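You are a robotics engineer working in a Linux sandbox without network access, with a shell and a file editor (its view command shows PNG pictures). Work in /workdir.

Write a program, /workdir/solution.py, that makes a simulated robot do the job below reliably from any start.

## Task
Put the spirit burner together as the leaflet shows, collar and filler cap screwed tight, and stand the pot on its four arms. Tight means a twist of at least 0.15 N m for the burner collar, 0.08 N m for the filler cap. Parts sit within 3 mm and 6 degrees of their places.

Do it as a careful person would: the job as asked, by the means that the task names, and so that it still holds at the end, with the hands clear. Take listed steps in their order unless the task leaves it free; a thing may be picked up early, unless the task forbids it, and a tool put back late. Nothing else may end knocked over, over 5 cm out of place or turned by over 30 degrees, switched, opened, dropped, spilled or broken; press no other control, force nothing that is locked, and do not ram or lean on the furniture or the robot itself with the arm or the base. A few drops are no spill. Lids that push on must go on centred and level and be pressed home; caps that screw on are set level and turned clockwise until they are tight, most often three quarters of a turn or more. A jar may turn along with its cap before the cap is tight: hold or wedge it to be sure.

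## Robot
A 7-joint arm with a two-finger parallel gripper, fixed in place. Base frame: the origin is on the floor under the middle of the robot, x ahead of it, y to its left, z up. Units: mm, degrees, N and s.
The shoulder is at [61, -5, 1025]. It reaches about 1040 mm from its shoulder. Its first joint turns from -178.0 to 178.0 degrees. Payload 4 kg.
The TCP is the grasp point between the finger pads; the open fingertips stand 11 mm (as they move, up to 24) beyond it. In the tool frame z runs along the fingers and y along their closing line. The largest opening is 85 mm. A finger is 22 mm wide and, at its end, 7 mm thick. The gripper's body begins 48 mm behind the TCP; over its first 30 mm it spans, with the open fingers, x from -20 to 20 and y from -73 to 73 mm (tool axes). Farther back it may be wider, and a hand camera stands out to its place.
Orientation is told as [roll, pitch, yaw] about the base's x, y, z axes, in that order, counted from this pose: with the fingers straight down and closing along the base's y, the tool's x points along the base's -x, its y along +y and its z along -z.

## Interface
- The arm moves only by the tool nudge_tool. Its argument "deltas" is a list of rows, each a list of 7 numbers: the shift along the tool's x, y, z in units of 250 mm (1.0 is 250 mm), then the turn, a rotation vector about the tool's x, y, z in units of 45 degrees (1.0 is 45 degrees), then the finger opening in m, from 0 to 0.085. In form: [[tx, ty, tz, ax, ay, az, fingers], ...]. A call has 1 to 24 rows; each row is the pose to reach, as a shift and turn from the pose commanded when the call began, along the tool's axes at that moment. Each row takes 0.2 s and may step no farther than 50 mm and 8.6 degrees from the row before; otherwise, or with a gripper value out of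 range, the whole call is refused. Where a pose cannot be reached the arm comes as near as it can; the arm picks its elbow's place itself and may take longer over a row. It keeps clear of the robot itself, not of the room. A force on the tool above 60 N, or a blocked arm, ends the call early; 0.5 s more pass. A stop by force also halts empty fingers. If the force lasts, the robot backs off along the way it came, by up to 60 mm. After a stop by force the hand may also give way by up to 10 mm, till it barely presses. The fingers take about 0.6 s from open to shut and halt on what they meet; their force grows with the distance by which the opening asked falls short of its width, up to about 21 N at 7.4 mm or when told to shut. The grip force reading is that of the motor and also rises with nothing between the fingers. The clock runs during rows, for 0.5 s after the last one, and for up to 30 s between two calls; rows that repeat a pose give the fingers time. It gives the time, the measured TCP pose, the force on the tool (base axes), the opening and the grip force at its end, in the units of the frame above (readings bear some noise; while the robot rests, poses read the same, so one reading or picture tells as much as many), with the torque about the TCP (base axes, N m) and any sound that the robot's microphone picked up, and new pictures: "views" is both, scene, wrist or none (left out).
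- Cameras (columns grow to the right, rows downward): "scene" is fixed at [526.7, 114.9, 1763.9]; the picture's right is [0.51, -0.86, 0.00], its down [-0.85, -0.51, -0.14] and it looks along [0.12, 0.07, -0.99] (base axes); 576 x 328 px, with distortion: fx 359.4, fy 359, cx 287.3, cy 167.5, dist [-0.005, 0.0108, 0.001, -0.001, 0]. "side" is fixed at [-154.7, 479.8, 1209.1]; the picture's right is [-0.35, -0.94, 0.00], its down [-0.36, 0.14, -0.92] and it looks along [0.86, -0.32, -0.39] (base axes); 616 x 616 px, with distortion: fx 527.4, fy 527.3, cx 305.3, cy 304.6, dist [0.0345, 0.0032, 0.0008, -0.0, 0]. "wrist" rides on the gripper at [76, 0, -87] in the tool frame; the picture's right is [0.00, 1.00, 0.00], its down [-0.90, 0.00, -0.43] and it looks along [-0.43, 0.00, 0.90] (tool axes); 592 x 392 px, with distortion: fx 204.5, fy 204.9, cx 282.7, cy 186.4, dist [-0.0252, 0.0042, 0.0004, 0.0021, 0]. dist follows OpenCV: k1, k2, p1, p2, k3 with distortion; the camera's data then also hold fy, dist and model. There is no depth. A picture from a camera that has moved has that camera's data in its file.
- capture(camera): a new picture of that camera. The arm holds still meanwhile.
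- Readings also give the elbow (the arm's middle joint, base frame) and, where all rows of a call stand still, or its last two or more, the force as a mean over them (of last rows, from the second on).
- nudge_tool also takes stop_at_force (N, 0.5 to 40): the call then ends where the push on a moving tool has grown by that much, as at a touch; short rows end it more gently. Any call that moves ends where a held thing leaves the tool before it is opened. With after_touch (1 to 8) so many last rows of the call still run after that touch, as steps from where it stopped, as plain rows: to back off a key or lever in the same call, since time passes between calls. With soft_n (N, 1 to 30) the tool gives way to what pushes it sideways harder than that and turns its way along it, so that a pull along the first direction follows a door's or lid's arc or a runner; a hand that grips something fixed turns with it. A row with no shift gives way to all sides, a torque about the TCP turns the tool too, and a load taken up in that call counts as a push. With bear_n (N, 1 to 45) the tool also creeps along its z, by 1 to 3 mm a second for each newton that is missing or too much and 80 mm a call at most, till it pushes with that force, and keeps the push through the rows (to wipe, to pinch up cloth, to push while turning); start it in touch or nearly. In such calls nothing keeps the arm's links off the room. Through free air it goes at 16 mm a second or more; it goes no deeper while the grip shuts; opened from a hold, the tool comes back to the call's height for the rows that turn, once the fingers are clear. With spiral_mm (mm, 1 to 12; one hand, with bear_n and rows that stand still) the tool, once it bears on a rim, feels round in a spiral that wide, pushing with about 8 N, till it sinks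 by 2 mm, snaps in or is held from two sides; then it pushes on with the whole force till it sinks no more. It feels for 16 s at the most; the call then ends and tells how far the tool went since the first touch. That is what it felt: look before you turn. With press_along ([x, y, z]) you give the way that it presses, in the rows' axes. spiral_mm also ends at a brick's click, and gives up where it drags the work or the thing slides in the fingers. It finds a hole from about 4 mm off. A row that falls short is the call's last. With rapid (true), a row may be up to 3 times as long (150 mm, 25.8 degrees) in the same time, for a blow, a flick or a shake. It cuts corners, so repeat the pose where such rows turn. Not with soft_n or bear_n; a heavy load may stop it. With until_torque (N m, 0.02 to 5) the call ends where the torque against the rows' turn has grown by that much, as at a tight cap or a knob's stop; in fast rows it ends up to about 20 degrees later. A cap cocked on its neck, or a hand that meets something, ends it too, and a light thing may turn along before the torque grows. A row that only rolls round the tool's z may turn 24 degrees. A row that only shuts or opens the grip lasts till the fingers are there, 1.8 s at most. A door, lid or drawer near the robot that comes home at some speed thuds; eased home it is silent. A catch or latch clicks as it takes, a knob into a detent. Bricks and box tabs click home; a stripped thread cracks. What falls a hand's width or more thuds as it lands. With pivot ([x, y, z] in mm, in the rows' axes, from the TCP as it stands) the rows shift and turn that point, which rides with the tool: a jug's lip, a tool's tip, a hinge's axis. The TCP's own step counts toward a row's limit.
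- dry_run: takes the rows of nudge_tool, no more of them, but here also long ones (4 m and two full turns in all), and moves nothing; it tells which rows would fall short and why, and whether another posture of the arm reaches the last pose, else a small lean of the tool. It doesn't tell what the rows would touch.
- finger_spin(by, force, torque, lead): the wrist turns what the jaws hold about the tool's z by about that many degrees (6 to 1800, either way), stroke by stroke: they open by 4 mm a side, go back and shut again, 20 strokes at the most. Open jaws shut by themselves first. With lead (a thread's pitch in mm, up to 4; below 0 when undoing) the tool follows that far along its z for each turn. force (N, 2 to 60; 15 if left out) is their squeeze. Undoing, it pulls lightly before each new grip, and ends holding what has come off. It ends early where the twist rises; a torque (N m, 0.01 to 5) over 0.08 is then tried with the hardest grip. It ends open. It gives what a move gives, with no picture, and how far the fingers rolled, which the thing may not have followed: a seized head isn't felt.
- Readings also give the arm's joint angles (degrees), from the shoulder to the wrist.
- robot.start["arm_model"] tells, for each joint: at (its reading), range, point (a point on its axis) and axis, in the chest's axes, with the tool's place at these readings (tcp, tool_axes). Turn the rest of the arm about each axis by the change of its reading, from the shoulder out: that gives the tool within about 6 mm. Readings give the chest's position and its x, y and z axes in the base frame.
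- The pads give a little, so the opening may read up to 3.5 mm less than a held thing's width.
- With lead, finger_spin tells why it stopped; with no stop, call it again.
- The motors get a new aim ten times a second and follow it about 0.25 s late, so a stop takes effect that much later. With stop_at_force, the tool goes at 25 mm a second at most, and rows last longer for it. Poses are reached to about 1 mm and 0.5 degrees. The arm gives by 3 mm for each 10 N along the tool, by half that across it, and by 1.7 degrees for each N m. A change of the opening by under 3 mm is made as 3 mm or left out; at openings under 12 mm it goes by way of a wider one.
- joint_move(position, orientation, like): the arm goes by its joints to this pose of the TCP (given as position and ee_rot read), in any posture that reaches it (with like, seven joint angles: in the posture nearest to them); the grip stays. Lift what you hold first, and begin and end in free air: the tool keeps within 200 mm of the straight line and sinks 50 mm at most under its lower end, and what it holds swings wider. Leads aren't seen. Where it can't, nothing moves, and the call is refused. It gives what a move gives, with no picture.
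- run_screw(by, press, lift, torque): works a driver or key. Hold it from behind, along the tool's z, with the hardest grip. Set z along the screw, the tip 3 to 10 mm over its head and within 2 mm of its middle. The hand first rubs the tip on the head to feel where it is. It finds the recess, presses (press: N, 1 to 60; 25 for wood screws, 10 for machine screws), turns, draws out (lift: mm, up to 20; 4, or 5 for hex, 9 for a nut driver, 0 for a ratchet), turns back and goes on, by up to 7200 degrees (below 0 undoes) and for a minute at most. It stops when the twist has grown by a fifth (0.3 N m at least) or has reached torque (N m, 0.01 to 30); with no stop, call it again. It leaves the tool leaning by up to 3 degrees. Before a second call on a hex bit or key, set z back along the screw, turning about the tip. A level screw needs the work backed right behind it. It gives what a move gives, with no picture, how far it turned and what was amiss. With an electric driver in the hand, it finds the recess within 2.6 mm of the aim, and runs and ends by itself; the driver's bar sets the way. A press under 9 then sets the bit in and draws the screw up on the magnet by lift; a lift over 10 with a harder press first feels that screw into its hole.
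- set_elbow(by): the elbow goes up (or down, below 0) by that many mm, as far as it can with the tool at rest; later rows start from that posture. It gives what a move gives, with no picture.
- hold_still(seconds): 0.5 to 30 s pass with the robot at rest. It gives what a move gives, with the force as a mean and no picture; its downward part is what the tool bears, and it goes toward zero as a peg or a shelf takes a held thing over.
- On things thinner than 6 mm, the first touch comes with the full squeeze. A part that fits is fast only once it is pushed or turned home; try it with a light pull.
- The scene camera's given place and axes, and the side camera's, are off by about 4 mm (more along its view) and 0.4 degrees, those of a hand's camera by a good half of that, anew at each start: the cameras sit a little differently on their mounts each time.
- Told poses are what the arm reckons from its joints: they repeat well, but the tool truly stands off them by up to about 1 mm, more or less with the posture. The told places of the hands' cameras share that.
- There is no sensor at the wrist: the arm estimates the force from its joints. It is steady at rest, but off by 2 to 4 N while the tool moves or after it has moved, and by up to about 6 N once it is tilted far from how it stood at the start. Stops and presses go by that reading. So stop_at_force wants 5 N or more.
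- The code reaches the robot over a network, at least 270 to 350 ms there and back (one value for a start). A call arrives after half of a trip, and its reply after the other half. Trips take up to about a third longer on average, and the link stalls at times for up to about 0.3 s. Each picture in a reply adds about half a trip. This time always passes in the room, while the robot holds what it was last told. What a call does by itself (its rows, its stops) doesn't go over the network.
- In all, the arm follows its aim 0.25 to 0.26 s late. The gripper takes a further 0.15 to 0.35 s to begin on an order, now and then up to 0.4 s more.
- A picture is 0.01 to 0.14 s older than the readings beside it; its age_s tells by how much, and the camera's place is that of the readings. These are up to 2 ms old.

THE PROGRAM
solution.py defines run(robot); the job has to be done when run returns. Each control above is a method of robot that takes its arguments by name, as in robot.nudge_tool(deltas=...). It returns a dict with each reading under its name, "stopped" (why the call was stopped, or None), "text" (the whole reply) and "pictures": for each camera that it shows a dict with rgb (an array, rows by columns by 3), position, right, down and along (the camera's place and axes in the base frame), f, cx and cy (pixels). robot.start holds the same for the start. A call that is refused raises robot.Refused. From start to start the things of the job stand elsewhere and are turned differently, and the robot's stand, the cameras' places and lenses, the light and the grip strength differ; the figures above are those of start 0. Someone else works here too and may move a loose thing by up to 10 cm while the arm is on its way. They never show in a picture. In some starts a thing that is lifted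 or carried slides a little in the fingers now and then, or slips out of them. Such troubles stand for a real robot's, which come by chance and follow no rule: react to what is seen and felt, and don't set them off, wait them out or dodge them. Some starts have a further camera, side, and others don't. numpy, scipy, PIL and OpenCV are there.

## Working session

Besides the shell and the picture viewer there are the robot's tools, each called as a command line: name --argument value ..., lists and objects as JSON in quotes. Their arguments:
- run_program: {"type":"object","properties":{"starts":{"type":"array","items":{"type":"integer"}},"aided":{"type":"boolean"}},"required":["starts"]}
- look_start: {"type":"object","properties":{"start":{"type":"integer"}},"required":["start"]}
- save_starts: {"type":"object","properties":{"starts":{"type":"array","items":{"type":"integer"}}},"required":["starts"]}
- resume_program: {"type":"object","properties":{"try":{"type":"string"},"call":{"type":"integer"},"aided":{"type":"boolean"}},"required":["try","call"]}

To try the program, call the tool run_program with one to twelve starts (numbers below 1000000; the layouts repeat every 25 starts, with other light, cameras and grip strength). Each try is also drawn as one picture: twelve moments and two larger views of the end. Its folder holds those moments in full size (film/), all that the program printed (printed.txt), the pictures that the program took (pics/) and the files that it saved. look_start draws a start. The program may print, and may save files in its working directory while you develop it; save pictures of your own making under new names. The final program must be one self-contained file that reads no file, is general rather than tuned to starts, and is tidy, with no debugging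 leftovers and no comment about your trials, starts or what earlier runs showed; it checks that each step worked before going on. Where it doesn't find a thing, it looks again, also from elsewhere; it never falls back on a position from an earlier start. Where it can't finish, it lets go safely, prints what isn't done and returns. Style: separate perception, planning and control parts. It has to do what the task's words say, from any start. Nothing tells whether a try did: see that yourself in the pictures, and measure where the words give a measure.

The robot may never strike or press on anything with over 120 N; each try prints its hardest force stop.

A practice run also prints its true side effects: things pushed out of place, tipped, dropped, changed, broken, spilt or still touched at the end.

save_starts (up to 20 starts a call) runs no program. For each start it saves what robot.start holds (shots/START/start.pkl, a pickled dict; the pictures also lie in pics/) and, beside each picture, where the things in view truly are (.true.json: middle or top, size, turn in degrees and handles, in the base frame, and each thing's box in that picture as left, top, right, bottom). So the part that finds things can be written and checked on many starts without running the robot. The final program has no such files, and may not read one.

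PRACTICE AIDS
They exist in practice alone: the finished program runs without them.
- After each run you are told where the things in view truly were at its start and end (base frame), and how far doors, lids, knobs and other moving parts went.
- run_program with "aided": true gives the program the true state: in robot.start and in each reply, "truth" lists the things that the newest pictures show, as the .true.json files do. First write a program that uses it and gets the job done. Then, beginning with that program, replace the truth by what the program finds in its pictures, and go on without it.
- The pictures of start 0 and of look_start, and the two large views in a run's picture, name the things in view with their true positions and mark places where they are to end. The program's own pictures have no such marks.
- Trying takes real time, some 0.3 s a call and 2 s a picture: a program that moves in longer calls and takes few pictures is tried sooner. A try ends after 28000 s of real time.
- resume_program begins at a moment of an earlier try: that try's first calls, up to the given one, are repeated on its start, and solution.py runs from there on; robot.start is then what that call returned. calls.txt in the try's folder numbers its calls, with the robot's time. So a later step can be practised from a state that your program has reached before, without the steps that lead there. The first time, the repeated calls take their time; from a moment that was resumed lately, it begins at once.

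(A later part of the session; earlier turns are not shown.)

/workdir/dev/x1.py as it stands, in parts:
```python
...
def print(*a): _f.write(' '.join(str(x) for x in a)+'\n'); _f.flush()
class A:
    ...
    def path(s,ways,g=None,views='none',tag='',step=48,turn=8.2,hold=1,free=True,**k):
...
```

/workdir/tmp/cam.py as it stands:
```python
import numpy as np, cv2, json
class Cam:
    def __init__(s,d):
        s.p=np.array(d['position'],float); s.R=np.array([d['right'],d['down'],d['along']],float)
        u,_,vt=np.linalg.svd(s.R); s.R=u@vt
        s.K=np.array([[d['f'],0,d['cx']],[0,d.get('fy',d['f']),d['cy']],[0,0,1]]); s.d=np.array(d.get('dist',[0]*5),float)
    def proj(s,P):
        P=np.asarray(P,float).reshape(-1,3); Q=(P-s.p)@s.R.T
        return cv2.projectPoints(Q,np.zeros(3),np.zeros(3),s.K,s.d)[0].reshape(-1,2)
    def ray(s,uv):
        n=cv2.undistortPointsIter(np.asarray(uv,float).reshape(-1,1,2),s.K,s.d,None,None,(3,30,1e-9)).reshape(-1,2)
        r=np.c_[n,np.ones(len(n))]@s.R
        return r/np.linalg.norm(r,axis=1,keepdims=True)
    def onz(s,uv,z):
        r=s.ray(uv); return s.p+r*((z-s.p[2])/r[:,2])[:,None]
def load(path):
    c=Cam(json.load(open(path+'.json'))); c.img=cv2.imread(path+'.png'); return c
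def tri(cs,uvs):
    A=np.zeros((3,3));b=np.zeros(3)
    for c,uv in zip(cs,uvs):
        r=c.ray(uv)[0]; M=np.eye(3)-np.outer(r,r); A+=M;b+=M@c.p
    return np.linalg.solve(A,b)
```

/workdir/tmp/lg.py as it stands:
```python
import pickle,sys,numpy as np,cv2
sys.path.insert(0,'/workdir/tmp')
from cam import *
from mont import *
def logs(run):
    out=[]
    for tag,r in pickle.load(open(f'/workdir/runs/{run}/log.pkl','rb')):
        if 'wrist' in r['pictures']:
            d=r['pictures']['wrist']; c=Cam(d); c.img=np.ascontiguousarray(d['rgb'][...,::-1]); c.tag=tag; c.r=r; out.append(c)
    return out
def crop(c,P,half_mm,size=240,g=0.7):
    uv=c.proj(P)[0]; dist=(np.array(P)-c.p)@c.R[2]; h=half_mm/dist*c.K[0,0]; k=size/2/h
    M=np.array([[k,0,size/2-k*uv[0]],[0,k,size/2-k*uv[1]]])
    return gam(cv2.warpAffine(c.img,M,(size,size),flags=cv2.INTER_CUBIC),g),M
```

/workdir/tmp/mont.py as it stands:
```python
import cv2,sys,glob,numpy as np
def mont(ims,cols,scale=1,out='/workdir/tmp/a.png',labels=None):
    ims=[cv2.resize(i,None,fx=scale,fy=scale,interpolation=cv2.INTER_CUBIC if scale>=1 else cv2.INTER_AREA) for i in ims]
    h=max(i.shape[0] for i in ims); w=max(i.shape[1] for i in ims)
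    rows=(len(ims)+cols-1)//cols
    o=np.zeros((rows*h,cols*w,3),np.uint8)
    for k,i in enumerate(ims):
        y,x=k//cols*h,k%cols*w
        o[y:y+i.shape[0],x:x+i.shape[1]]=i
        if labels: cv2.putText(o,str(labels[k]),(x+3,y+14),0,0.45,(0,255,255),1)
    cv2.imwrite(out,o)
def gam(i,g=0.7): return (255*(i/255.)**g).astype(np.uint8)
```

run_program --starts '[3,4,6,8,10,14,17,18,19,20,22,23]' --aided true

```text
start 3: the program ran to its end; ended at 47 s after 17 calls; force stops 0; side effects: none; picture: runs/008_start3/film.png
truly, at the start (base frame, mm): spirit tank middle [561.0, 350.0, 761.0], turned -50.0 degrees; wick tube middle [361.0, 354.0, 767.0], turned -45.0 degrees; fibre seal middle [411.0, 220.0, 734.0], turned -32.0 degrees; flame crown middle [441.0, 431.0, 743.0], turned -37.0 degrees; wind guard middle [389.0, 556.0, 756.0], turned 157.0 degrees; copper snuffer middle [392.0, 406.0, 757.0], turned -96.0 degrees; pot arm middle [558.0, 193.0, 779.0], turned -135.0 degrees; pot arm middle [585.0, 166.0, 779.0], turned -135.0 degrees; pot arm middle [612.0, 139.0, 779.0], turned -135.0 degrees; pot arm middle [639.0, 113.0, 779.0], turned -135.0 degrees; one cup pot middle [720.0, 235.0, 778.0], turned 34.0 degrees; burner collar middle [229.0, 430.0, 740.0], turned 59.0 degrees; filler cap middle [402.0, 326.0, 747.0], turned 101.0 degrees; arm rack middle [583.0, 138.0, 749.0], turned -45.0 degrees; wick block middle [361.0, 354.0, 747.0], turned -45.0 degrees; grey work board middle [523.0, 325.0, 731.0], turned -45.0 degrees
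truly, at the end (base frame, mm): spirit tank middle [561.0, 350.0, 761.0], turned -50.0 degrees; wick tube middle [361.0, 354.0, 767.0], turned -45.0 degrees; fibre seal middle [411.0, 220.0, 734.0], turned -32.0 degrees; flame crown middle [441.0, 431.0, 743.0], turned -37.0 degrees; wind guard middle [389.0, 556.0, 756.0], turned 157.0 degrees; copper snuffer middle [392.0, 406.0, 757.0], turned -96.0 degrees; pot arm middle [558.0, 193.0, 779.0], turned -135.0 degrees; pot arm middle [585.0, 166.0, 779.0], turned -135.0 degrees; pot arm middle [612.0, 139.0, 779.0], turned -135.0 degrees; pot arm middle [639.0, 113.0, 779.0], turned -135.0 degrees; one cup pot middle [720.0, 235.0, 778.0], turned 34.0 degrees; burner collar middle [229.0, 430.0, 740.0], turned 59.0 degrees; filler cap middle [402.0, 326.0, 747.0], turned 101.0 degrees; wick block middle [361.0, 354.0, 747.0], turned -45.0 degrees; grey work board middle [523.0, 325.0, 731.0], turned -45.0 degrees; carrier stem middle [350.0, 633.0, 820.0], turned -45.0 degrees

start 4: the program ran to its end; ended at 46 s after 17 calls; force stops 0; side effects: none; picture: runs/008_start4/film.png
truly, at the start (base frame, mm): spirit tank middle [523.0, 270.0, 761.0], turned 47.0 degrees; wick tube middle [361.0, 283.0, 767.0], turned -45.0 degrees; fibre seal middle [296.0, 280.0, 739.0], turned 168.0 degrees; flame crown middle [509.0, 424.0, 743.0], turned -101.0 degrees; wind guard middle [351.0, 395.0, 756.0], turned -61.0 degrees; copper snuffer middle [655.0, 330.0, 757.0], turned 75.0 degrees; pot arm middle [558.0, 122.0, 779.0], turned -135.0 degrees; pot arm middle [585.0, 96.0, 779.0], turned -135.0 degrees; pot arm middle [612.0, 69.0, 779.0], turned -135.0 degrees; pot arm middle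 [639.0, 42.0, 779.0], turned -135.0 degrees; one cup pot middle [664.0, 181.0, 778.0], turned 30.0 degrees; burner collar middle [409.0, 555.0, 740.0], turned 41.0 degrees; filler cap middle [564.0, 413.0, 747.0], turned 66.0 degrees; wick block middle [361.0, 283.0, 747.0], turned -45.0 degrees; grey work board middle [523.0, 255.0, 731.0], turned -45.0 degrees; arm rack middle [583.0, 67.0, 749.0], turned -45.0 degrees
truly, at the end (base frame, mm): spirit tank middle [523.0, 270.0, 761.0], turned 47.0 degrees; wick tube middle [361.0, 283.0, 767.0], turned -45.0 degrees; fibre seal middle [296.0, 280.0, 739.0], turned 168.0 degrees; flame crown middle [509.0, 424.0, 743.0], turned -101.0 degrees; wind guard middle [351.0, 395.0, 756.0], turned -61.0 degrees; copper snuffer middle [655.0, 330.0, 757.0], turned 75.0 degrees; pot arm middle [558.0, 122.0, 779.0], turned -135.0 degrees; pot arm middle [585.0, 96.0, 779.0], turned -135.0 degrees; pot arm middle [612.0, 69.0, 779.0], turned -135.0 degrees; pot arm middle [639.0, 42.0, 779.0], turned -135.0 degrees; one cup pot middle [664.0, 181.0, 778.0], turned 30.0 degrees; burner collar middle [409.0, 555.0, 740.0], turned 41.0 degrees; filler cap middle [564.0, 413.0, 747.0], turned 66.0 degrees; wick block middle [361.0, 283.0, 747.0], turned -45.0 degrees; grey work board middle [523.0, 255.0, 731.0], turned -45.0 degrees; carrier stem middle [350.0, 562.0, 820.0], turned -45.0 degrees

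start 6: the program ran to its end; ended at 45 s after 17 calls; force stops 0; side effects: none; picture: runs/008_start6/film.png
truly, at the start (base frame, mm): spirit tank middle [612.0, 202.0, 761.0], turned -45.0 degrees; wick tube middle [431.0, 212.0, 767.0], turned -45.0 degrees; fibre seal middle [358.0, 238.0, 739.0], turned -128.0 degrees; flame crown middle [551.0, 325.0, 743.0], turned 66.0 degrees; wind guard middle [532.0, 455.0, 756.0], turned -32.0 degrees; copper snuffer middle [647.0, 342.0, 757.0], turned 78.0 degrees; pot arm middle [629.0, 52.0, 779.0], turned -135.0 degrees; pot arm middle [656.0, 25.0, 779.0], turned -135.0 degrees; pot arm middle [682.0, -2.0, 779.0], turned -135.0 degrees; pot arm middle [709.0, -29.0, 779.0], turned -135.0 degrees; one cup pot middle [752.0, 118.0, 778.0], turned -159.0 degrees; burner collar middle [539.0, 100.0, 746.0], turned -117.0 degrees; filler cap middle [602.0, 409.0, 735.0], turned -43.0 degrees; wick block middle [431.0, 212.0, 747.0], turned -45.0 degrees; arm rack middle [654.0, -4.0, 749.0], turned -45.0 degrees; grey work board middle [594.0, 184.0, 731.0], turned -45.0 degrees
truly, at the end (base frame, mm): spirit tank middle [612.0, 202.0, 761.0], turned -45.0 degrees; wick tube middle [431.0, 212.0, 767.0], turned -45.0 degrees; fibre seal middle [358.0, 238.0, 739.0], turned -128.0 degrees; flame crown middle [551.0, 325.0, 743.0], turned 66.0 degrees; wind guard middle [532.0, 455.0, 756.0], turned -32.0 degrees; copper snuffer middle [647.0, 342.0, 757.0], turned 78.0 degrees; pot arm middle [629.0, 52.0, 779.0], turned -135.0 degrees; pot arm middle [656.0, 25.0, 779.0], turned -135.0 degrees; pot arm middle [682.0, -2.0, 779.0], turned -135.0 degrees; pot arm middle [709.0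, -29.0, 779.0], turned -135.0 degrees; one cup pot middle [752.0, 118.0, 778.0], turned -159.0 degrees; burner collar middle [539.0, 100.0, 746.0], turned -117.0 degrees; filler cap middle [602.0, 409.0, 735.0], turned -43.0 degrees; wick block middle [431.0, 212.0, 747.0], turned -45.0 degrees; grey work board middle [594.0, 184.0, 731.0], turned -45.0 degrees; carrier stem middle [421.0, 491.0, 820.0], turned -45.0 degrees

start 8: the program ran to its end; ended at 47 s after 17 calls; force stops 0; side effects: none; picture: runs/008_start8/film.png
truly, at the start (base frame, mm): spirit tank middle [541.0, 343.0, 761.0], turned -45.0 degrees; wick tube middle [361.0, 354.0, 767.0], turned -45.0 degrees; fibre seal middle [394.0, 271.0, 739.0], turned 162.0 degrees; flame crown middle [479.0, 241.0, 743.0], turned 91.0 degrees; wind guard middle [419.0, 493.0, 756.0], turned -81.0 degrees; copper snuffer middle [694.0, 395.0, 737.0], turned -31.0 degrees; pot arm middle [558.0, 193.0, 779.0], turned -135.0 degrees; pot arm middle [585.0, 166.0, 779.0], turned -135.0 degrees; pot arm middle [612.0, 139.0, 779.0], turned -135.0 degrees; pot arm middle [639.0, 113.0, 779.0], turned -135.0 degrees; one cup pot middle [711.0, 244.0, 778.0], turned -37.0 degrees; burner collar middle [304.0, 457.0, 746.0], turned 15.0 degrees; filler cap middle [460.0, 416.0, 747.0], turned 132.0 degrees; arm rack middle [583.0, 138.0, 749.0], turned -45.0 degrees; wick block middle [361.0, 354.0, 747.0], turned -45.0 degrees; grey work board middle [523.0, 325.0, 731.0], turned -45.0 degrees
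truly, at the end (base frame, mm): spirit tank middle [541.0, 343.0, 761.0], turned -45.0 degrees; wick tube middle [361.0, 354.0, 767.0], turned -45.0 degrees; fibre seal middle [394.0, 271.0, 739.0], turned 162.0 degrees; flame crown middle [479.0, 241.0, 743.0], turned 91.0 degrees; wind guard middle [419.0, 493.0, 756.0], turned -81.0 degrees; copper snuffer middle [694.0, 395.0, 737.0], turned -31.0 degrees; pot arm middle [558.0, 193.0, 779.0], turned -135.0 degrees; pot arm middle [585.0, 166.0, 779.0], turned -135.0 degrees; pot arm middle [612.0, 139.0, 779.0], turned -135.0 degrees; pot arm middle [639.0, 113.0, 779.0], turned -135.0 degrees; one cup pot middle [711.0, 244.0, 778.0], turned -37.0 degrees; burner collar middle [304.0, 457.0, 746.0], turned 15.0 degrees; filler cap middle [460.0, 416.0, 747.0], turned 132.0 degrees; wick block middle [361.0, 354.0, 747.0], turned -45.0 degrees; grey work board middle [523.0, 325.0, 731.0], turned -45.0 degrees; carrier stem middle [350.0, 633.0, 820.0], turned -45.0 degrees

start 10: the program ran to its end; ended at 47 s after 17 calls; force stops 0; side effects: none; picture: runs/008_start10/film.png
truly, at the start (base frame, mm): spirit tank middle [612.0, 202.0, 761.0], turned -45.0 degrees; wick tube middle [431.0, 212.0, 767.0], turned -45.0 degrees; fibre seal middle [376.0, 354.0, 734.0], turned -120.0 degrees; flame crown middle [504.0, 148.0, 743.0], turned 160.0 degrees; wind guard middle [512.0, 366.0, 756.0], turned -98.0 degrees; copper snuffer middle [650.0, 363.0, 745.0], turned -26.0 degrees; pot arm middle [629.0, 52.0, 779.0], turned -135.0 degrees; pot arm middle [656.0, 25.0, 779.0], turned -135.0 degrees; pot arm middle [682.0, -2.0, 779.0], turned -135.0 degrees; pot arm middle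 [709.0, -29.0, 779.0], turned -135.0 degrees; one cup pot middle [780.0, 97.0, 778.0], turned -128.0 degrees; burner collar middle [540.0, 93.0, 746.0], turned -135.0 degrees; filler cap middle [771.0, 243.0, 735.0], turned -167.0 degrees; wick block middle [431.0, 212.0, 747.0], turned -45.0 degrees; grey work board middle [594.0, 184.0, 731.0], turned -45.0 degrees; arm rack middle [654.0, -4.0, 749.0], turned -45.0 degrees
truly, at the end (base frame, mm): spirit tank middle [612.0, 202.0, 761.0], turned -45.0 degrees; wick tube middle [431.0, 212.0, 767.0], turned -45.0 degrees; fibre seal middle [376.0, 354.0, 734.0], turned -120.0 degrees; flame crown middle [504.0, 148.0, 743.0], turned 160.0 degrees; wind guard middle [512.0, 366.0, 756.0], turned -98.0 degrees; copper snuffer middle [650.0, 363.0, 745.0], turned -26.0 degrees; pot arm middle [629.0, 52.0, 779.0], turned -135.0 degrees; pot arm middle [656.0, 25.0, 779.0], turned -135.0 degrees; pot arm middle [682.0, -2.0, 779.0], turned -135.0 degrees; pot arm middle [709.0, -29.0, 779.0], turned -135.0 degrees; one cup pot middle [780.0, 97.0, 778.0], turned -128.0 degrees; burner collar middle [540.0, 93.0, 746.0], turned -135.0 degrees; filler cap middle [771.0, 243.0, 735.0], turned -167.0 degrees; wick block middle [431.0, 212.0, 747.0], turned -45.0 degrees; grey work board middle [594.0, 184.0, 731.0], turned -45.0 degrees; carrier stem middle [421.0, 491.0, 820.0], turned -45.0 degrees

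start 14: the program ran to its end; ended at 48 s after 17 calls; force stops 0; side effects: none; picture: runs/008_start14/film.png
truly, at the start (base frame, mm): spirit tank middle [612.0, 343.0, 761.0], turned -45.0 degrees; wick tube middle [431.0, 354.0, 767.0], turned -45.0 degrees; fibre seal middle [488.0, 290.0, 739.0], turned -28.0 degrees; flame crown middle [634.0, 515.0, 737.0], turned 148.0 degrees; wind guard middle [507.0, 579.0, 756.0], turned -105.0 degrees; copper snuffer middle [455.0, 403.0, 757.0], turned 13.0 degrees; pot arm middle [629.0, 193.0, 779.0], turned -135.0 degrees; pot arm middle [656.0, 166.0, 779.0], turned -135.0 degrees; pot arm middle [682.0, 139.0, 779.0], turned -135.0 degrees; pot arm middle [709.0, 113.0, 779.0], turned -135.0 degrees; one cup pot middle [760.0, 265.0, 778.0], turned 23.0 degrees; burner collar middle [465.0, 502.0, 746.0], turned 123.0 degrees; filler cap middle [559.0, 455.0, 747.0], turned 149.0 degrees; small tea glass middle [286.0, 506.0, 764.0], turned -45.0 degrees; small tea glass middle [226.0, 566.0, 764.0], turned -45.0 degrees; small tea glass middle [350.0, 569.0, 764.0], turned -45.0 degrees
truly, at the end (base frame, mm): spirit tank middle [612.0, 343.0, 761.0], turned -45.0 degrees; wick tube middle [431.0, 354.0, 767.0], turned -45.0 degrees; fibre seal middle [488.0, 290.0, 739.0], turned -28.0 degrees; flame crown middle [634.0, 515.0, 737.0], turned 148.0 degrees; wind guard middle [507.0, 579.0, 756.0], turned -105.0 degrees; copper snuffer middle [455.0, 403.0, 757.0], turned 13.0 degrees; pot arm middle [629.0, 193.0, 779.0], turned -135.0 degrees; pot arm middle [656.0, 166.0, 779.0], turned -135.0 degrees; pot arm middle [682.0, 139.0, 779.0], turned -135.0 degrees; pot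 arm middle [709.0, 113.0, 779.0], turned -135.0 degrees; one cup pot middle [760.0, 265.0, 778.0], turned 23.0 degrees; burner collar middle [465.0, 502.0, 746.0], turned 123.0 degrees; filler cap middle [559.0, 455.0, 747.0], turned 149.0 degrees; wick block middle [431.0, 354.0, 747.0], turned -45.0 degrees; grey work board middle [594.0, 325.0, 731.0], turned -45.0 degrees; carrier stem middle [421.0, 633.0, 820.0], turned -45.0 degrees

start 17: the program ran to its end; ended at 48 s after 17 calls; force stops 0; side effects: none; picture: runs/008_start17/film.png
truly, at the start (base frame, mm): spirit tank middle [612.0, 272.0, 761.0], turned -45.0 degrees; wick tube middle [431.0, 283.0, 767.0], turned -45.0 degrees; fibre seal middle [489.0, 142.0, 735.0], turned 137.0 degrees; flame crown middle [666.0, 387.0, 743.0], turned 132.0 degrees; wind guard middle [470.0, 451.0, 756.0], turned 146.0 degrees; copper snuffer middle [625.0, 476.0, 735.0], turned 141.0 degrees; pot arm middle [629.0, 122.0, 779.0], turned -135.0 degrees; pot arm middle [656.0, 96.0, 779.0], turned -135.0 degrees; pot arm middle [682.0, 69.0, 779.0], turned -135.0 degrees; pot arm middle [709.0, 42.0, 779.0], turned -135.0 degrees; one cup pot middle [773.0, 193.0, 778.0], turned -3.0 degrees; burner collar middle [356.0, 323.0, 746.0], turned 134.0 degrees; filler cap middle [553.0, 164.0, 747.0], turned -164.0 degrees; wick block middle [431.0, 283.0, 747.0], turned -45.0 degrees; small tea glass middle [286.0, 435.0, 764.0], turned -45.0 degrees; small tea glass middle [350.0, 499.0, 764.0], turned -45.0 degrees
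truly, at the end (base frame, mm): spirit tank middle [612.0, 272.0, 761.0], turned -45.0 degrees; wick tube middle [431.0, 283.0, 767.0], turned -45.0 degrees; fibre seal middle [489.0, 142.0, 735.0], turned 137.0 degrees; flame crown middle [666.0, 387.0, 743.0], turned 132.0 degrees; wind guard middle [470.0, 451.0, 756.0], turned 146.0 degrees; copper snuffer middle [625.0, 476.0, 735.0], turned 141.0 degrees; pot arm middle [629.0, 122.0, 779.0], turned -135.0 degrees; pot arm middle [656.0, 96.0, 779.0], turned -135.0 degrees; pot arm middle [682.0, 69.0, 779.0], turned -135.0 degrees; pot arm middle [709.0, 42.0, 779.0], turned -135.0 degrees; one cup pot middle [773.0, 193.0, 778.0], turned -3.0 degrees; burner collar middle [356.0, 323.0, 746.0], turned 134.0 degrees; filler cap middle [553.0, 164.0, 747.0], turned -164.0 degrees; wick block middle [431.0, 283.0, 747.0], turned -45.0 degrees; grey work board middle [594.0, 255.0, 731.0], turned -45.0 degrees; carrier stem middle [421.0, 562.0, 820.0], turned -45.0 degrees

start 18: the program ran to its end; ended at 50 s after 17 calls; force stops 0; side effects: none; picture: runs/008_start18/film.png
truly, at the start (base frame, mm): spirit tank middle [682.0, 343.0, 761.0], turned -45.0 degrees; wick tube middle [502.0, 354.0, 767.0], turned -45.0 degrees; fibre seal middle [460.0, 520.0, 727.0], turned -86.0 degrees; flame crown middle [549.0, 405.0, 743.0], turned -45.0 degrees; wind guard middle [536.0, 488.0, 756.0], turned -143.0 degrees; copper snuffer middle [785.0, 410.0, 757.0], turned 168.0 degrees; pot arm middle [699.0, 193.0, 779.0], turned -135.0 degrees; pot arm middle [726.0, 166.0, 779.0], turned -135.0 degrees; pot arm middle [753.0, 139.0, 779.0], turned -135.0 degrees; pot arm middle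 [780.0, 113.0, 779.0], turned -135.0 degrees; one cup pot middle [852.0, 244.0, 778.0], turned -37.0 degrees; burner collar middle [401.0, 459.0, 741.0], turned 11.0 degrees; filler cap middle [577.0, 286.0, 747.0], turned -3.0 degrees; wick block middle [502.0, 354.0, 747.0], turned -45.0 degrees
truly, at the end (base frame, mm): spirit tank middle [682.0, 343.0, 761.0], turned -45.0 degrees; wick tube middle [502.0, 354.0, 767.0], turned -45.0 degrees; fibre seal middle [460.0, 520.0, 727.0], turned -86.0 degrees; flame crown middle [549.0, 405.0, 743.0], turned -45.0 degrees; wind guard middle [536.0, 488.0, 756.0], turned -143.0 degrees; copper snuffer middle [785.0, 410.0, 757.0], turned 168.0 degrees; pot arm middle [699.0, 193.0, 779.0], turned -135.0 degrees; pot arm middle [726.0, 166.0, 779.0], turned -135.0 degrees; pot arm middle [753.0, 139.0, 779.0], turned -135.0 degrees; pot arm middle [780.0, 113.0, 779.0], turned -135.0 degrees; one cup pot middle [852.0, 244.0, 778.0], turned -37.0 degrees; burner collar middle [401.0, 459.0, 741.0], turned 11.0 degrees; filler cap middle [577.0, 286.0, 747.0], turned -3.0 degrees; wick block middle [502.0, 354.0, 747.0], turned -45.0 degrees; grey work board middle [665.0, 325.0, 731.0], turned -45.0 degrees; carrier stem middle [491.0, 633.0, 820.0], turned -45.0 degrees

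start 19: the program ran to its end; ended at 48 s after 18 calls; force stops 0; side effects: none; picture: runs/008_start19/film.png
truly, at the start (base frame, mm): spirit tank middle [628.0, 280.0, 761.0], turned 41.0 degrees; wick tube middle [396.0, 247.0, 767.0], turned -45.0 degrees; fibre seal middle [494.0, 502.0, 734.0], turned -33.0 degrees; flame crown middle [580.0, 409.0, 743.0], turned 170.0 degrees; wind guard middle [346.0, 351.0, 756.0], turned -59.0 degrees; copper snuffer middle [489.0, 310.0, 757.0], turned 54.0 degrees; pot arm middle [593.0, 87.0, 779.0], turned -135.0 degrees; pot arm middle [620.0, 60.0, 779.0], turned -135.0 degrees; pot arm middle [647.0, 33.0, 779.0], turned -135.0 degrees; pot arm middle [674.0, 6.0, 779.0], turned -135.0 degrees; one cup pot middle [746.0, 138.0, 778.0], turned -37.0 degrees; burner collar middle [281.0, 295.0, 746.0], turned 132.0 degrees; filler cap middle [451.0, 236.0, 747.0], turned -160.0 degrees; arm rack middle [619.0, 32.0, 749.0], turned -45.0 degrees
truly, at the end (base frame, mm): spirit tank middle [628.0, 280.0, 761.0], turned 41.0 degrees; wick tube middle [396.0, 247.0, 767.0], turned -45.0 degrees; fibre seal middle [494.0, 502.0, 734.0], turned -33.0 degrees; flame crown middle [580.0, 409.0, 743.0], turned 170.0 degrees; wind guard middle [346.0, 351.0, 756.0], turned -59.0 degrees; copper snuffer middle [489.0, 310.0, 757.0], turned 54.0 degrees; pot arm middle [593.0, 87.0, 779.0], turned -135.0 degrees; pot arm middle [620.0, 60.0, 779.0], turned -135.0 degrees; pot arm middle [647.0, 33.0, 779.0], turned -135.0 degrees; pot arm middle [674.0, 6.0, 779.0], turned -135.0 degrees; one cup pot middle [746.0, 138.0, 778.0], turned -37.0 degrees; burner collar middle [281.0, 295.0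, 746.0], turned 132.0 degrees; filler cap middle [451.0, 236.0, 747.0], turned -160.0 degrees; wick block middle [396.0, 247.0, 747.0], turned -45.0 degrees; grey work board middle [559.0, 219.0, 731.0], turned -45.0 degrees; carrier stem middle [385.0, 527.0, 820.0], turned -45.0 degrees

start 20: the program ran to its end; ended at 47 s after 17 calls; force stops 0; side effects: none; picture: runs/008_start20/film.png
truly, at the start (base frame, mm): spirit tank middle [612.0, 343.0, 761.0], turned -45.0 degrees; wick tube middle [431.0, 354.0, 767.0], turned -45.0 degrees; fibre seal middle [461.0, 498.0, 739.0], turned 25.0 degrees; flame crown middle [484.0, 380.0, 743.0], turned -19.0 degrees; wind guard middle [465.0, 286.0, 756.0], turned -39.0 degrees; copper snuffer middle [562.0, 465.0, 757.0], turned -140.0 degrees; pot arm middle [629.0, 193.0, 779.0], turned -135.0 degrees; pot arm middle [656.0, 166.0, 779.0], turned -135.0 degrees; pot arm middle [682.0, 139.0, 779.0], turned -135.0 degrees; pot arm middle [709.0, 113.0, 779.0], turned -135.0 degrees; one cup pot middle [786.0, 271.0, 778.0], turned -173.0 degrees; burner collar middle [537.0, 177.0, 746.0], turned 8.0 degrees; filler cap middle [718.0, 482.0, 735.0], turned 145.0 degrees; arm rack middle [654.0, 138.0, 749.0], turned -45.0 degrees; wick block middle [431.0, 354.0, 747.0], turned -45.0 degrees; grey work board middle [594.0, 325.0, 731.0], turned -45.0 degrees
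truly, at the end (base frame, mm): spirit tank middle [612.0, 343.0, 761.0], turned -45.0 degrees; wick tube middle [431.0, 354.0, 767.0], turned -45.0 degrees; fibre seal middle [461.0, 498.0, 739.0], turned 25.0 degrees; flame crown middle [484.0, 380.0, 743.0], turned -19.0 degrees; wind guard middle [465.0, 286.0, 756.0], turned -39.0 degrees; copper snuffer middle [562.0, 465.0, 757.0], turned -140.0 degrees; pot arm middle [629.0, 193.0, 779.0], turned -135.0 degrees; pot arm middle [656.0, 166.0, 779.0], turned -135.0 degrees; pot arm middle [682.0, 139.0, 779.0], turned -135.0 degrees; pot arm middle [709.0, 113.0, 779.0], turned -135.0 degrees; one cup pot middle [786.0, 271.0, 778.0], turned -173.0 degrees; burner collar middle [537.0, 177.0, 746.0], turned 8.0 degrees; filler cap middle [718.0, 482.0, 735.0], turned 145.0 degrees; wick block middle [431.0, 354.0, 747.0], turned -45.0 degrees; grey work board middle [594.0, 325.0, 731.0], turned -45.0 degrees; carrier stem middle [421.0, 633.0, 820.0], turned -45.0 degrees

start 22: the program ran to its end; ended at 46 s after 17 calls; force stops 0; side effects: none; picture: runs/008_start22/film.png
truly, at the start (base frame, mm): spirit tank middle [605.0, 416.0, 761.0], turned 40.0 degrees; wick tube middle [396.0, 389.0, 767.0], turned -45.0 degrees; fibre seal middle [455.0, 484.0, 739.0], turned -54.0 degrees; flame crown middle [528.0, 298.0, 743.0], turned -162.0 degrees; wind guard middle [433.0, 322.0, 756.0], turned 116.0 degrees; copper snuffer middle [605.0, 596.0, 735.0], turned 3.0 degrees; pot arm middle [593.0, 229.0, 779.0], turned -135.0 degrees; pot arm middle [620.0, 202.0, 779.0], turned -135.0 degrees; pot arm middle [647.0, 175.0, 779.0], turned -135.0 degrees; pot arm middle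 [674.0, 148.0, 779.0], turned -135.0 degrees; one cup pot middle [763.0, 300.0, 778.0], turned -139.0 degrees; burner collar middle [353.0, 564.0, 740.0], turned -60.0 degrees; filler cap middle [532.0, 525.0, 747.0], turned 111.0 degrees; arm rack middle [619.0, 173.0, 749.0], turned -45.0 degrees; wick block middle [396.0, 389.0, 747.0], turned -45.0 degrees; grey work board middle [559.0, 361.0, 731.0], turned -45.0 degrees
truly, at the end (base frame, mm): spirit tank middle [605.0, 416.0, 761.0], turned 40.0 degrees; wick tube middle [396.0, 389.0, 767.0], turned -45.0 degrees; fibre seal middle [455.0, 484.0, 739.0], turned -54.0 degrees; flame crown middle [528.0, 298.0, 743.0], turned -162.0 degrees; wind guard middle [433.0, 322.0, 756.0], turned 116.0 degrees; copper snuffer middle [605.0, 596.0, 735.0], turned 3.0 degrees; pot arm middle [593.0, 229.0, 779.0], turned -135.0 degrees; pot arm middle [620.0, 202.0, 779.0], turned -135.0 degrees; pot arm middle [647.0, 175.0, 779.0], turned -135.0 degrees; pot arm middle [674.0, 148.0, 779.0], turned -135.0 degrees; one cup pot middle [763.0, 300.0, 778.0], turned -139.0 degrees; burner collar middle [353.0, 564.0, 740.0], turned -60.0 degrees; filler cap middle [532.0, 525.0, 747.0], turned 111.0 degrees; wick block middle [396.0, 389.0, 747.0], turned -45.0 degrees; grey work board middle [559.0, 361.0, 731.0], turned -45.0 degrees; carrier stem middle [385.0, 668.0, 820.0], turned -45.0 degrees

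start 23: the program ran to its end; ended at 47 s after 17 calls; force stops 0; side effects: none; picture: runs/008_start23/film.png
truly, at the start (base frame, mm): spirit tank middle [541.0, 343.0, 761.0], turned -45.0 degrees; wick tube middle [361.0, 354.0, 767.0], turned -45.0 degrees; fibre seal middle [221.0, 426.0, 727.0], turned 74.0 degrees; flame crown middle [441.0, 406.0, 743.0], turned 50.0 degrees; wind guard middle [461.0, 585.0, 756.0], turned -68.0 degrees; copper snuffer middle [613.0, 428.0, 757.0], turned -49.0 degrees; pot arm middle [558.0, 193.0, 779.0], turned -135.0 degrees; pot arm middle [585.0, 166.0, 779.0], turned -135.0 degrees; pot arm middle [612.0, 139.0, 779.0], turned -135.0 degrees; pot arm middle [639.0, 113.0, 779.0], turned -135.0 degrees; one cup pot middle [721.0, 276.0, 778.0], turned -2.0 degrees; burner collar middle [338.0, 498.0, 746.0], turned 144.0 degrees; filler cap middle [605.0, 510.0, 735.0], turned 66.0 degrees; arm rack middle [583.0, 138.0, 749.0], turned -45.0 degrees; grey work board middle [523.0, 325.0, 731.0], turned -45.0 degrees; wick block middle [361.0, 354.0, 747.0], turned -45.0 degrees
truly, at the end (base frame, mm): spirit tank middle [541.0, 343.0, 761.0], turned -45.0 degrees; wick tube middle [361.0, 354.0, 767.0], turned -45.0 degrees; fibre seal middle [221.0, 426.0, 727.0], turned 74.0 degrees; flame crown middle [441.0, 406.0, 743.0], turned 50.0 degrees; wind guard middle [461.0, 585.0, 756.0], turned -68.0 degrees; copper snuffer middle [613.0, 428.0, 757.0], turned -49.0 degrees; pot arm middle [558.0, 193.0, 779.0], turned -135.0 degrees; pot arm middle [585.0, 166.0, 779.0], turned -135.0 degrees; pot arm middle [612.0, 139.0, 779.0], turned -135.0 degrees; pot arm middle [639.0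, 113.0, 779.0], turned -135.0 degrees; one cup pot middle [721.0, 276.0, 778.0], turned -2.0 degrees; burner collar middle [338.0, 498.0, 746.0], turned 144.0 degrees; filler cap middle [605.0, 510.0, 735.0], turned 66.0 degrees; wick block middle [361.0, 354.0, 747.0], turned -45.0 degrees; grey work board middle [523.0, 325.0, 731.0], turned -45.0 degrees; carrier stem middle [350.0, 633.0, 820.0], turned -45.0 degrees
```

```bash
cd /workdir; for r in runs/008*; do echo $r $(stat -c %y $r/solution.py | cut -c12-19) $(tail -1 $r/log.txt | cut -c1-12) $(grep -c SHORT $r/log.txt); done
```

```text
runs/008_start10 06:45:33 46.7/67 [52 0
runs/008_start14 06:45:32 47.5/68 [52 0
runs/008_start17 06:45:05 47.4/73 [52 0
runs/008_start18 06:44:41 49.8/82 [59 0
runs/008_start19 06:44:38 48.1/80 [48 0
runs/008_start20 06:44:40 46.7/76 [52 0
runs/008_start22 06:45:03 45.8/70 [48 0
runs/008_start23 06:45:33 47.0/69 [45 0
runs/008_start3 06:45:04 46.4/71 [45 0
runs/008_start4 06:45:04 45.7/74 [45 0
runs/008_start6 06:45:33 44.7/65 [52 0
runs/008_start8 06:44:40 47.2/77 [45 0
```

```bash
cd /workdir; python3 -c "
import sys; sys.path.insert(0,'tmp')
from lg import *
L=logs('008_start4')
ims=[gam(c.img,0.5)[170:392,90:490] for c in L if c.tag=='grip']+[gam(L[1].img,.5)[170:392,90:490]]
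print([c.r['gripper_width'] for c in L if c.tag=='grip'])
mont(ims,2,2)
ims=[]
for s in (3,4,22):
    L=logs(f'008_start{s}'); ims+=[gam(c.img,.8)[:300,60:520] for c in [L[1]]+[c for c in L if c.tag=='survey'][:3]]
mont(ims,4,1,'tmp/b.png')
"
```

```text
[60.0, 31.9, 21.2, 11.9, 0.0]
```

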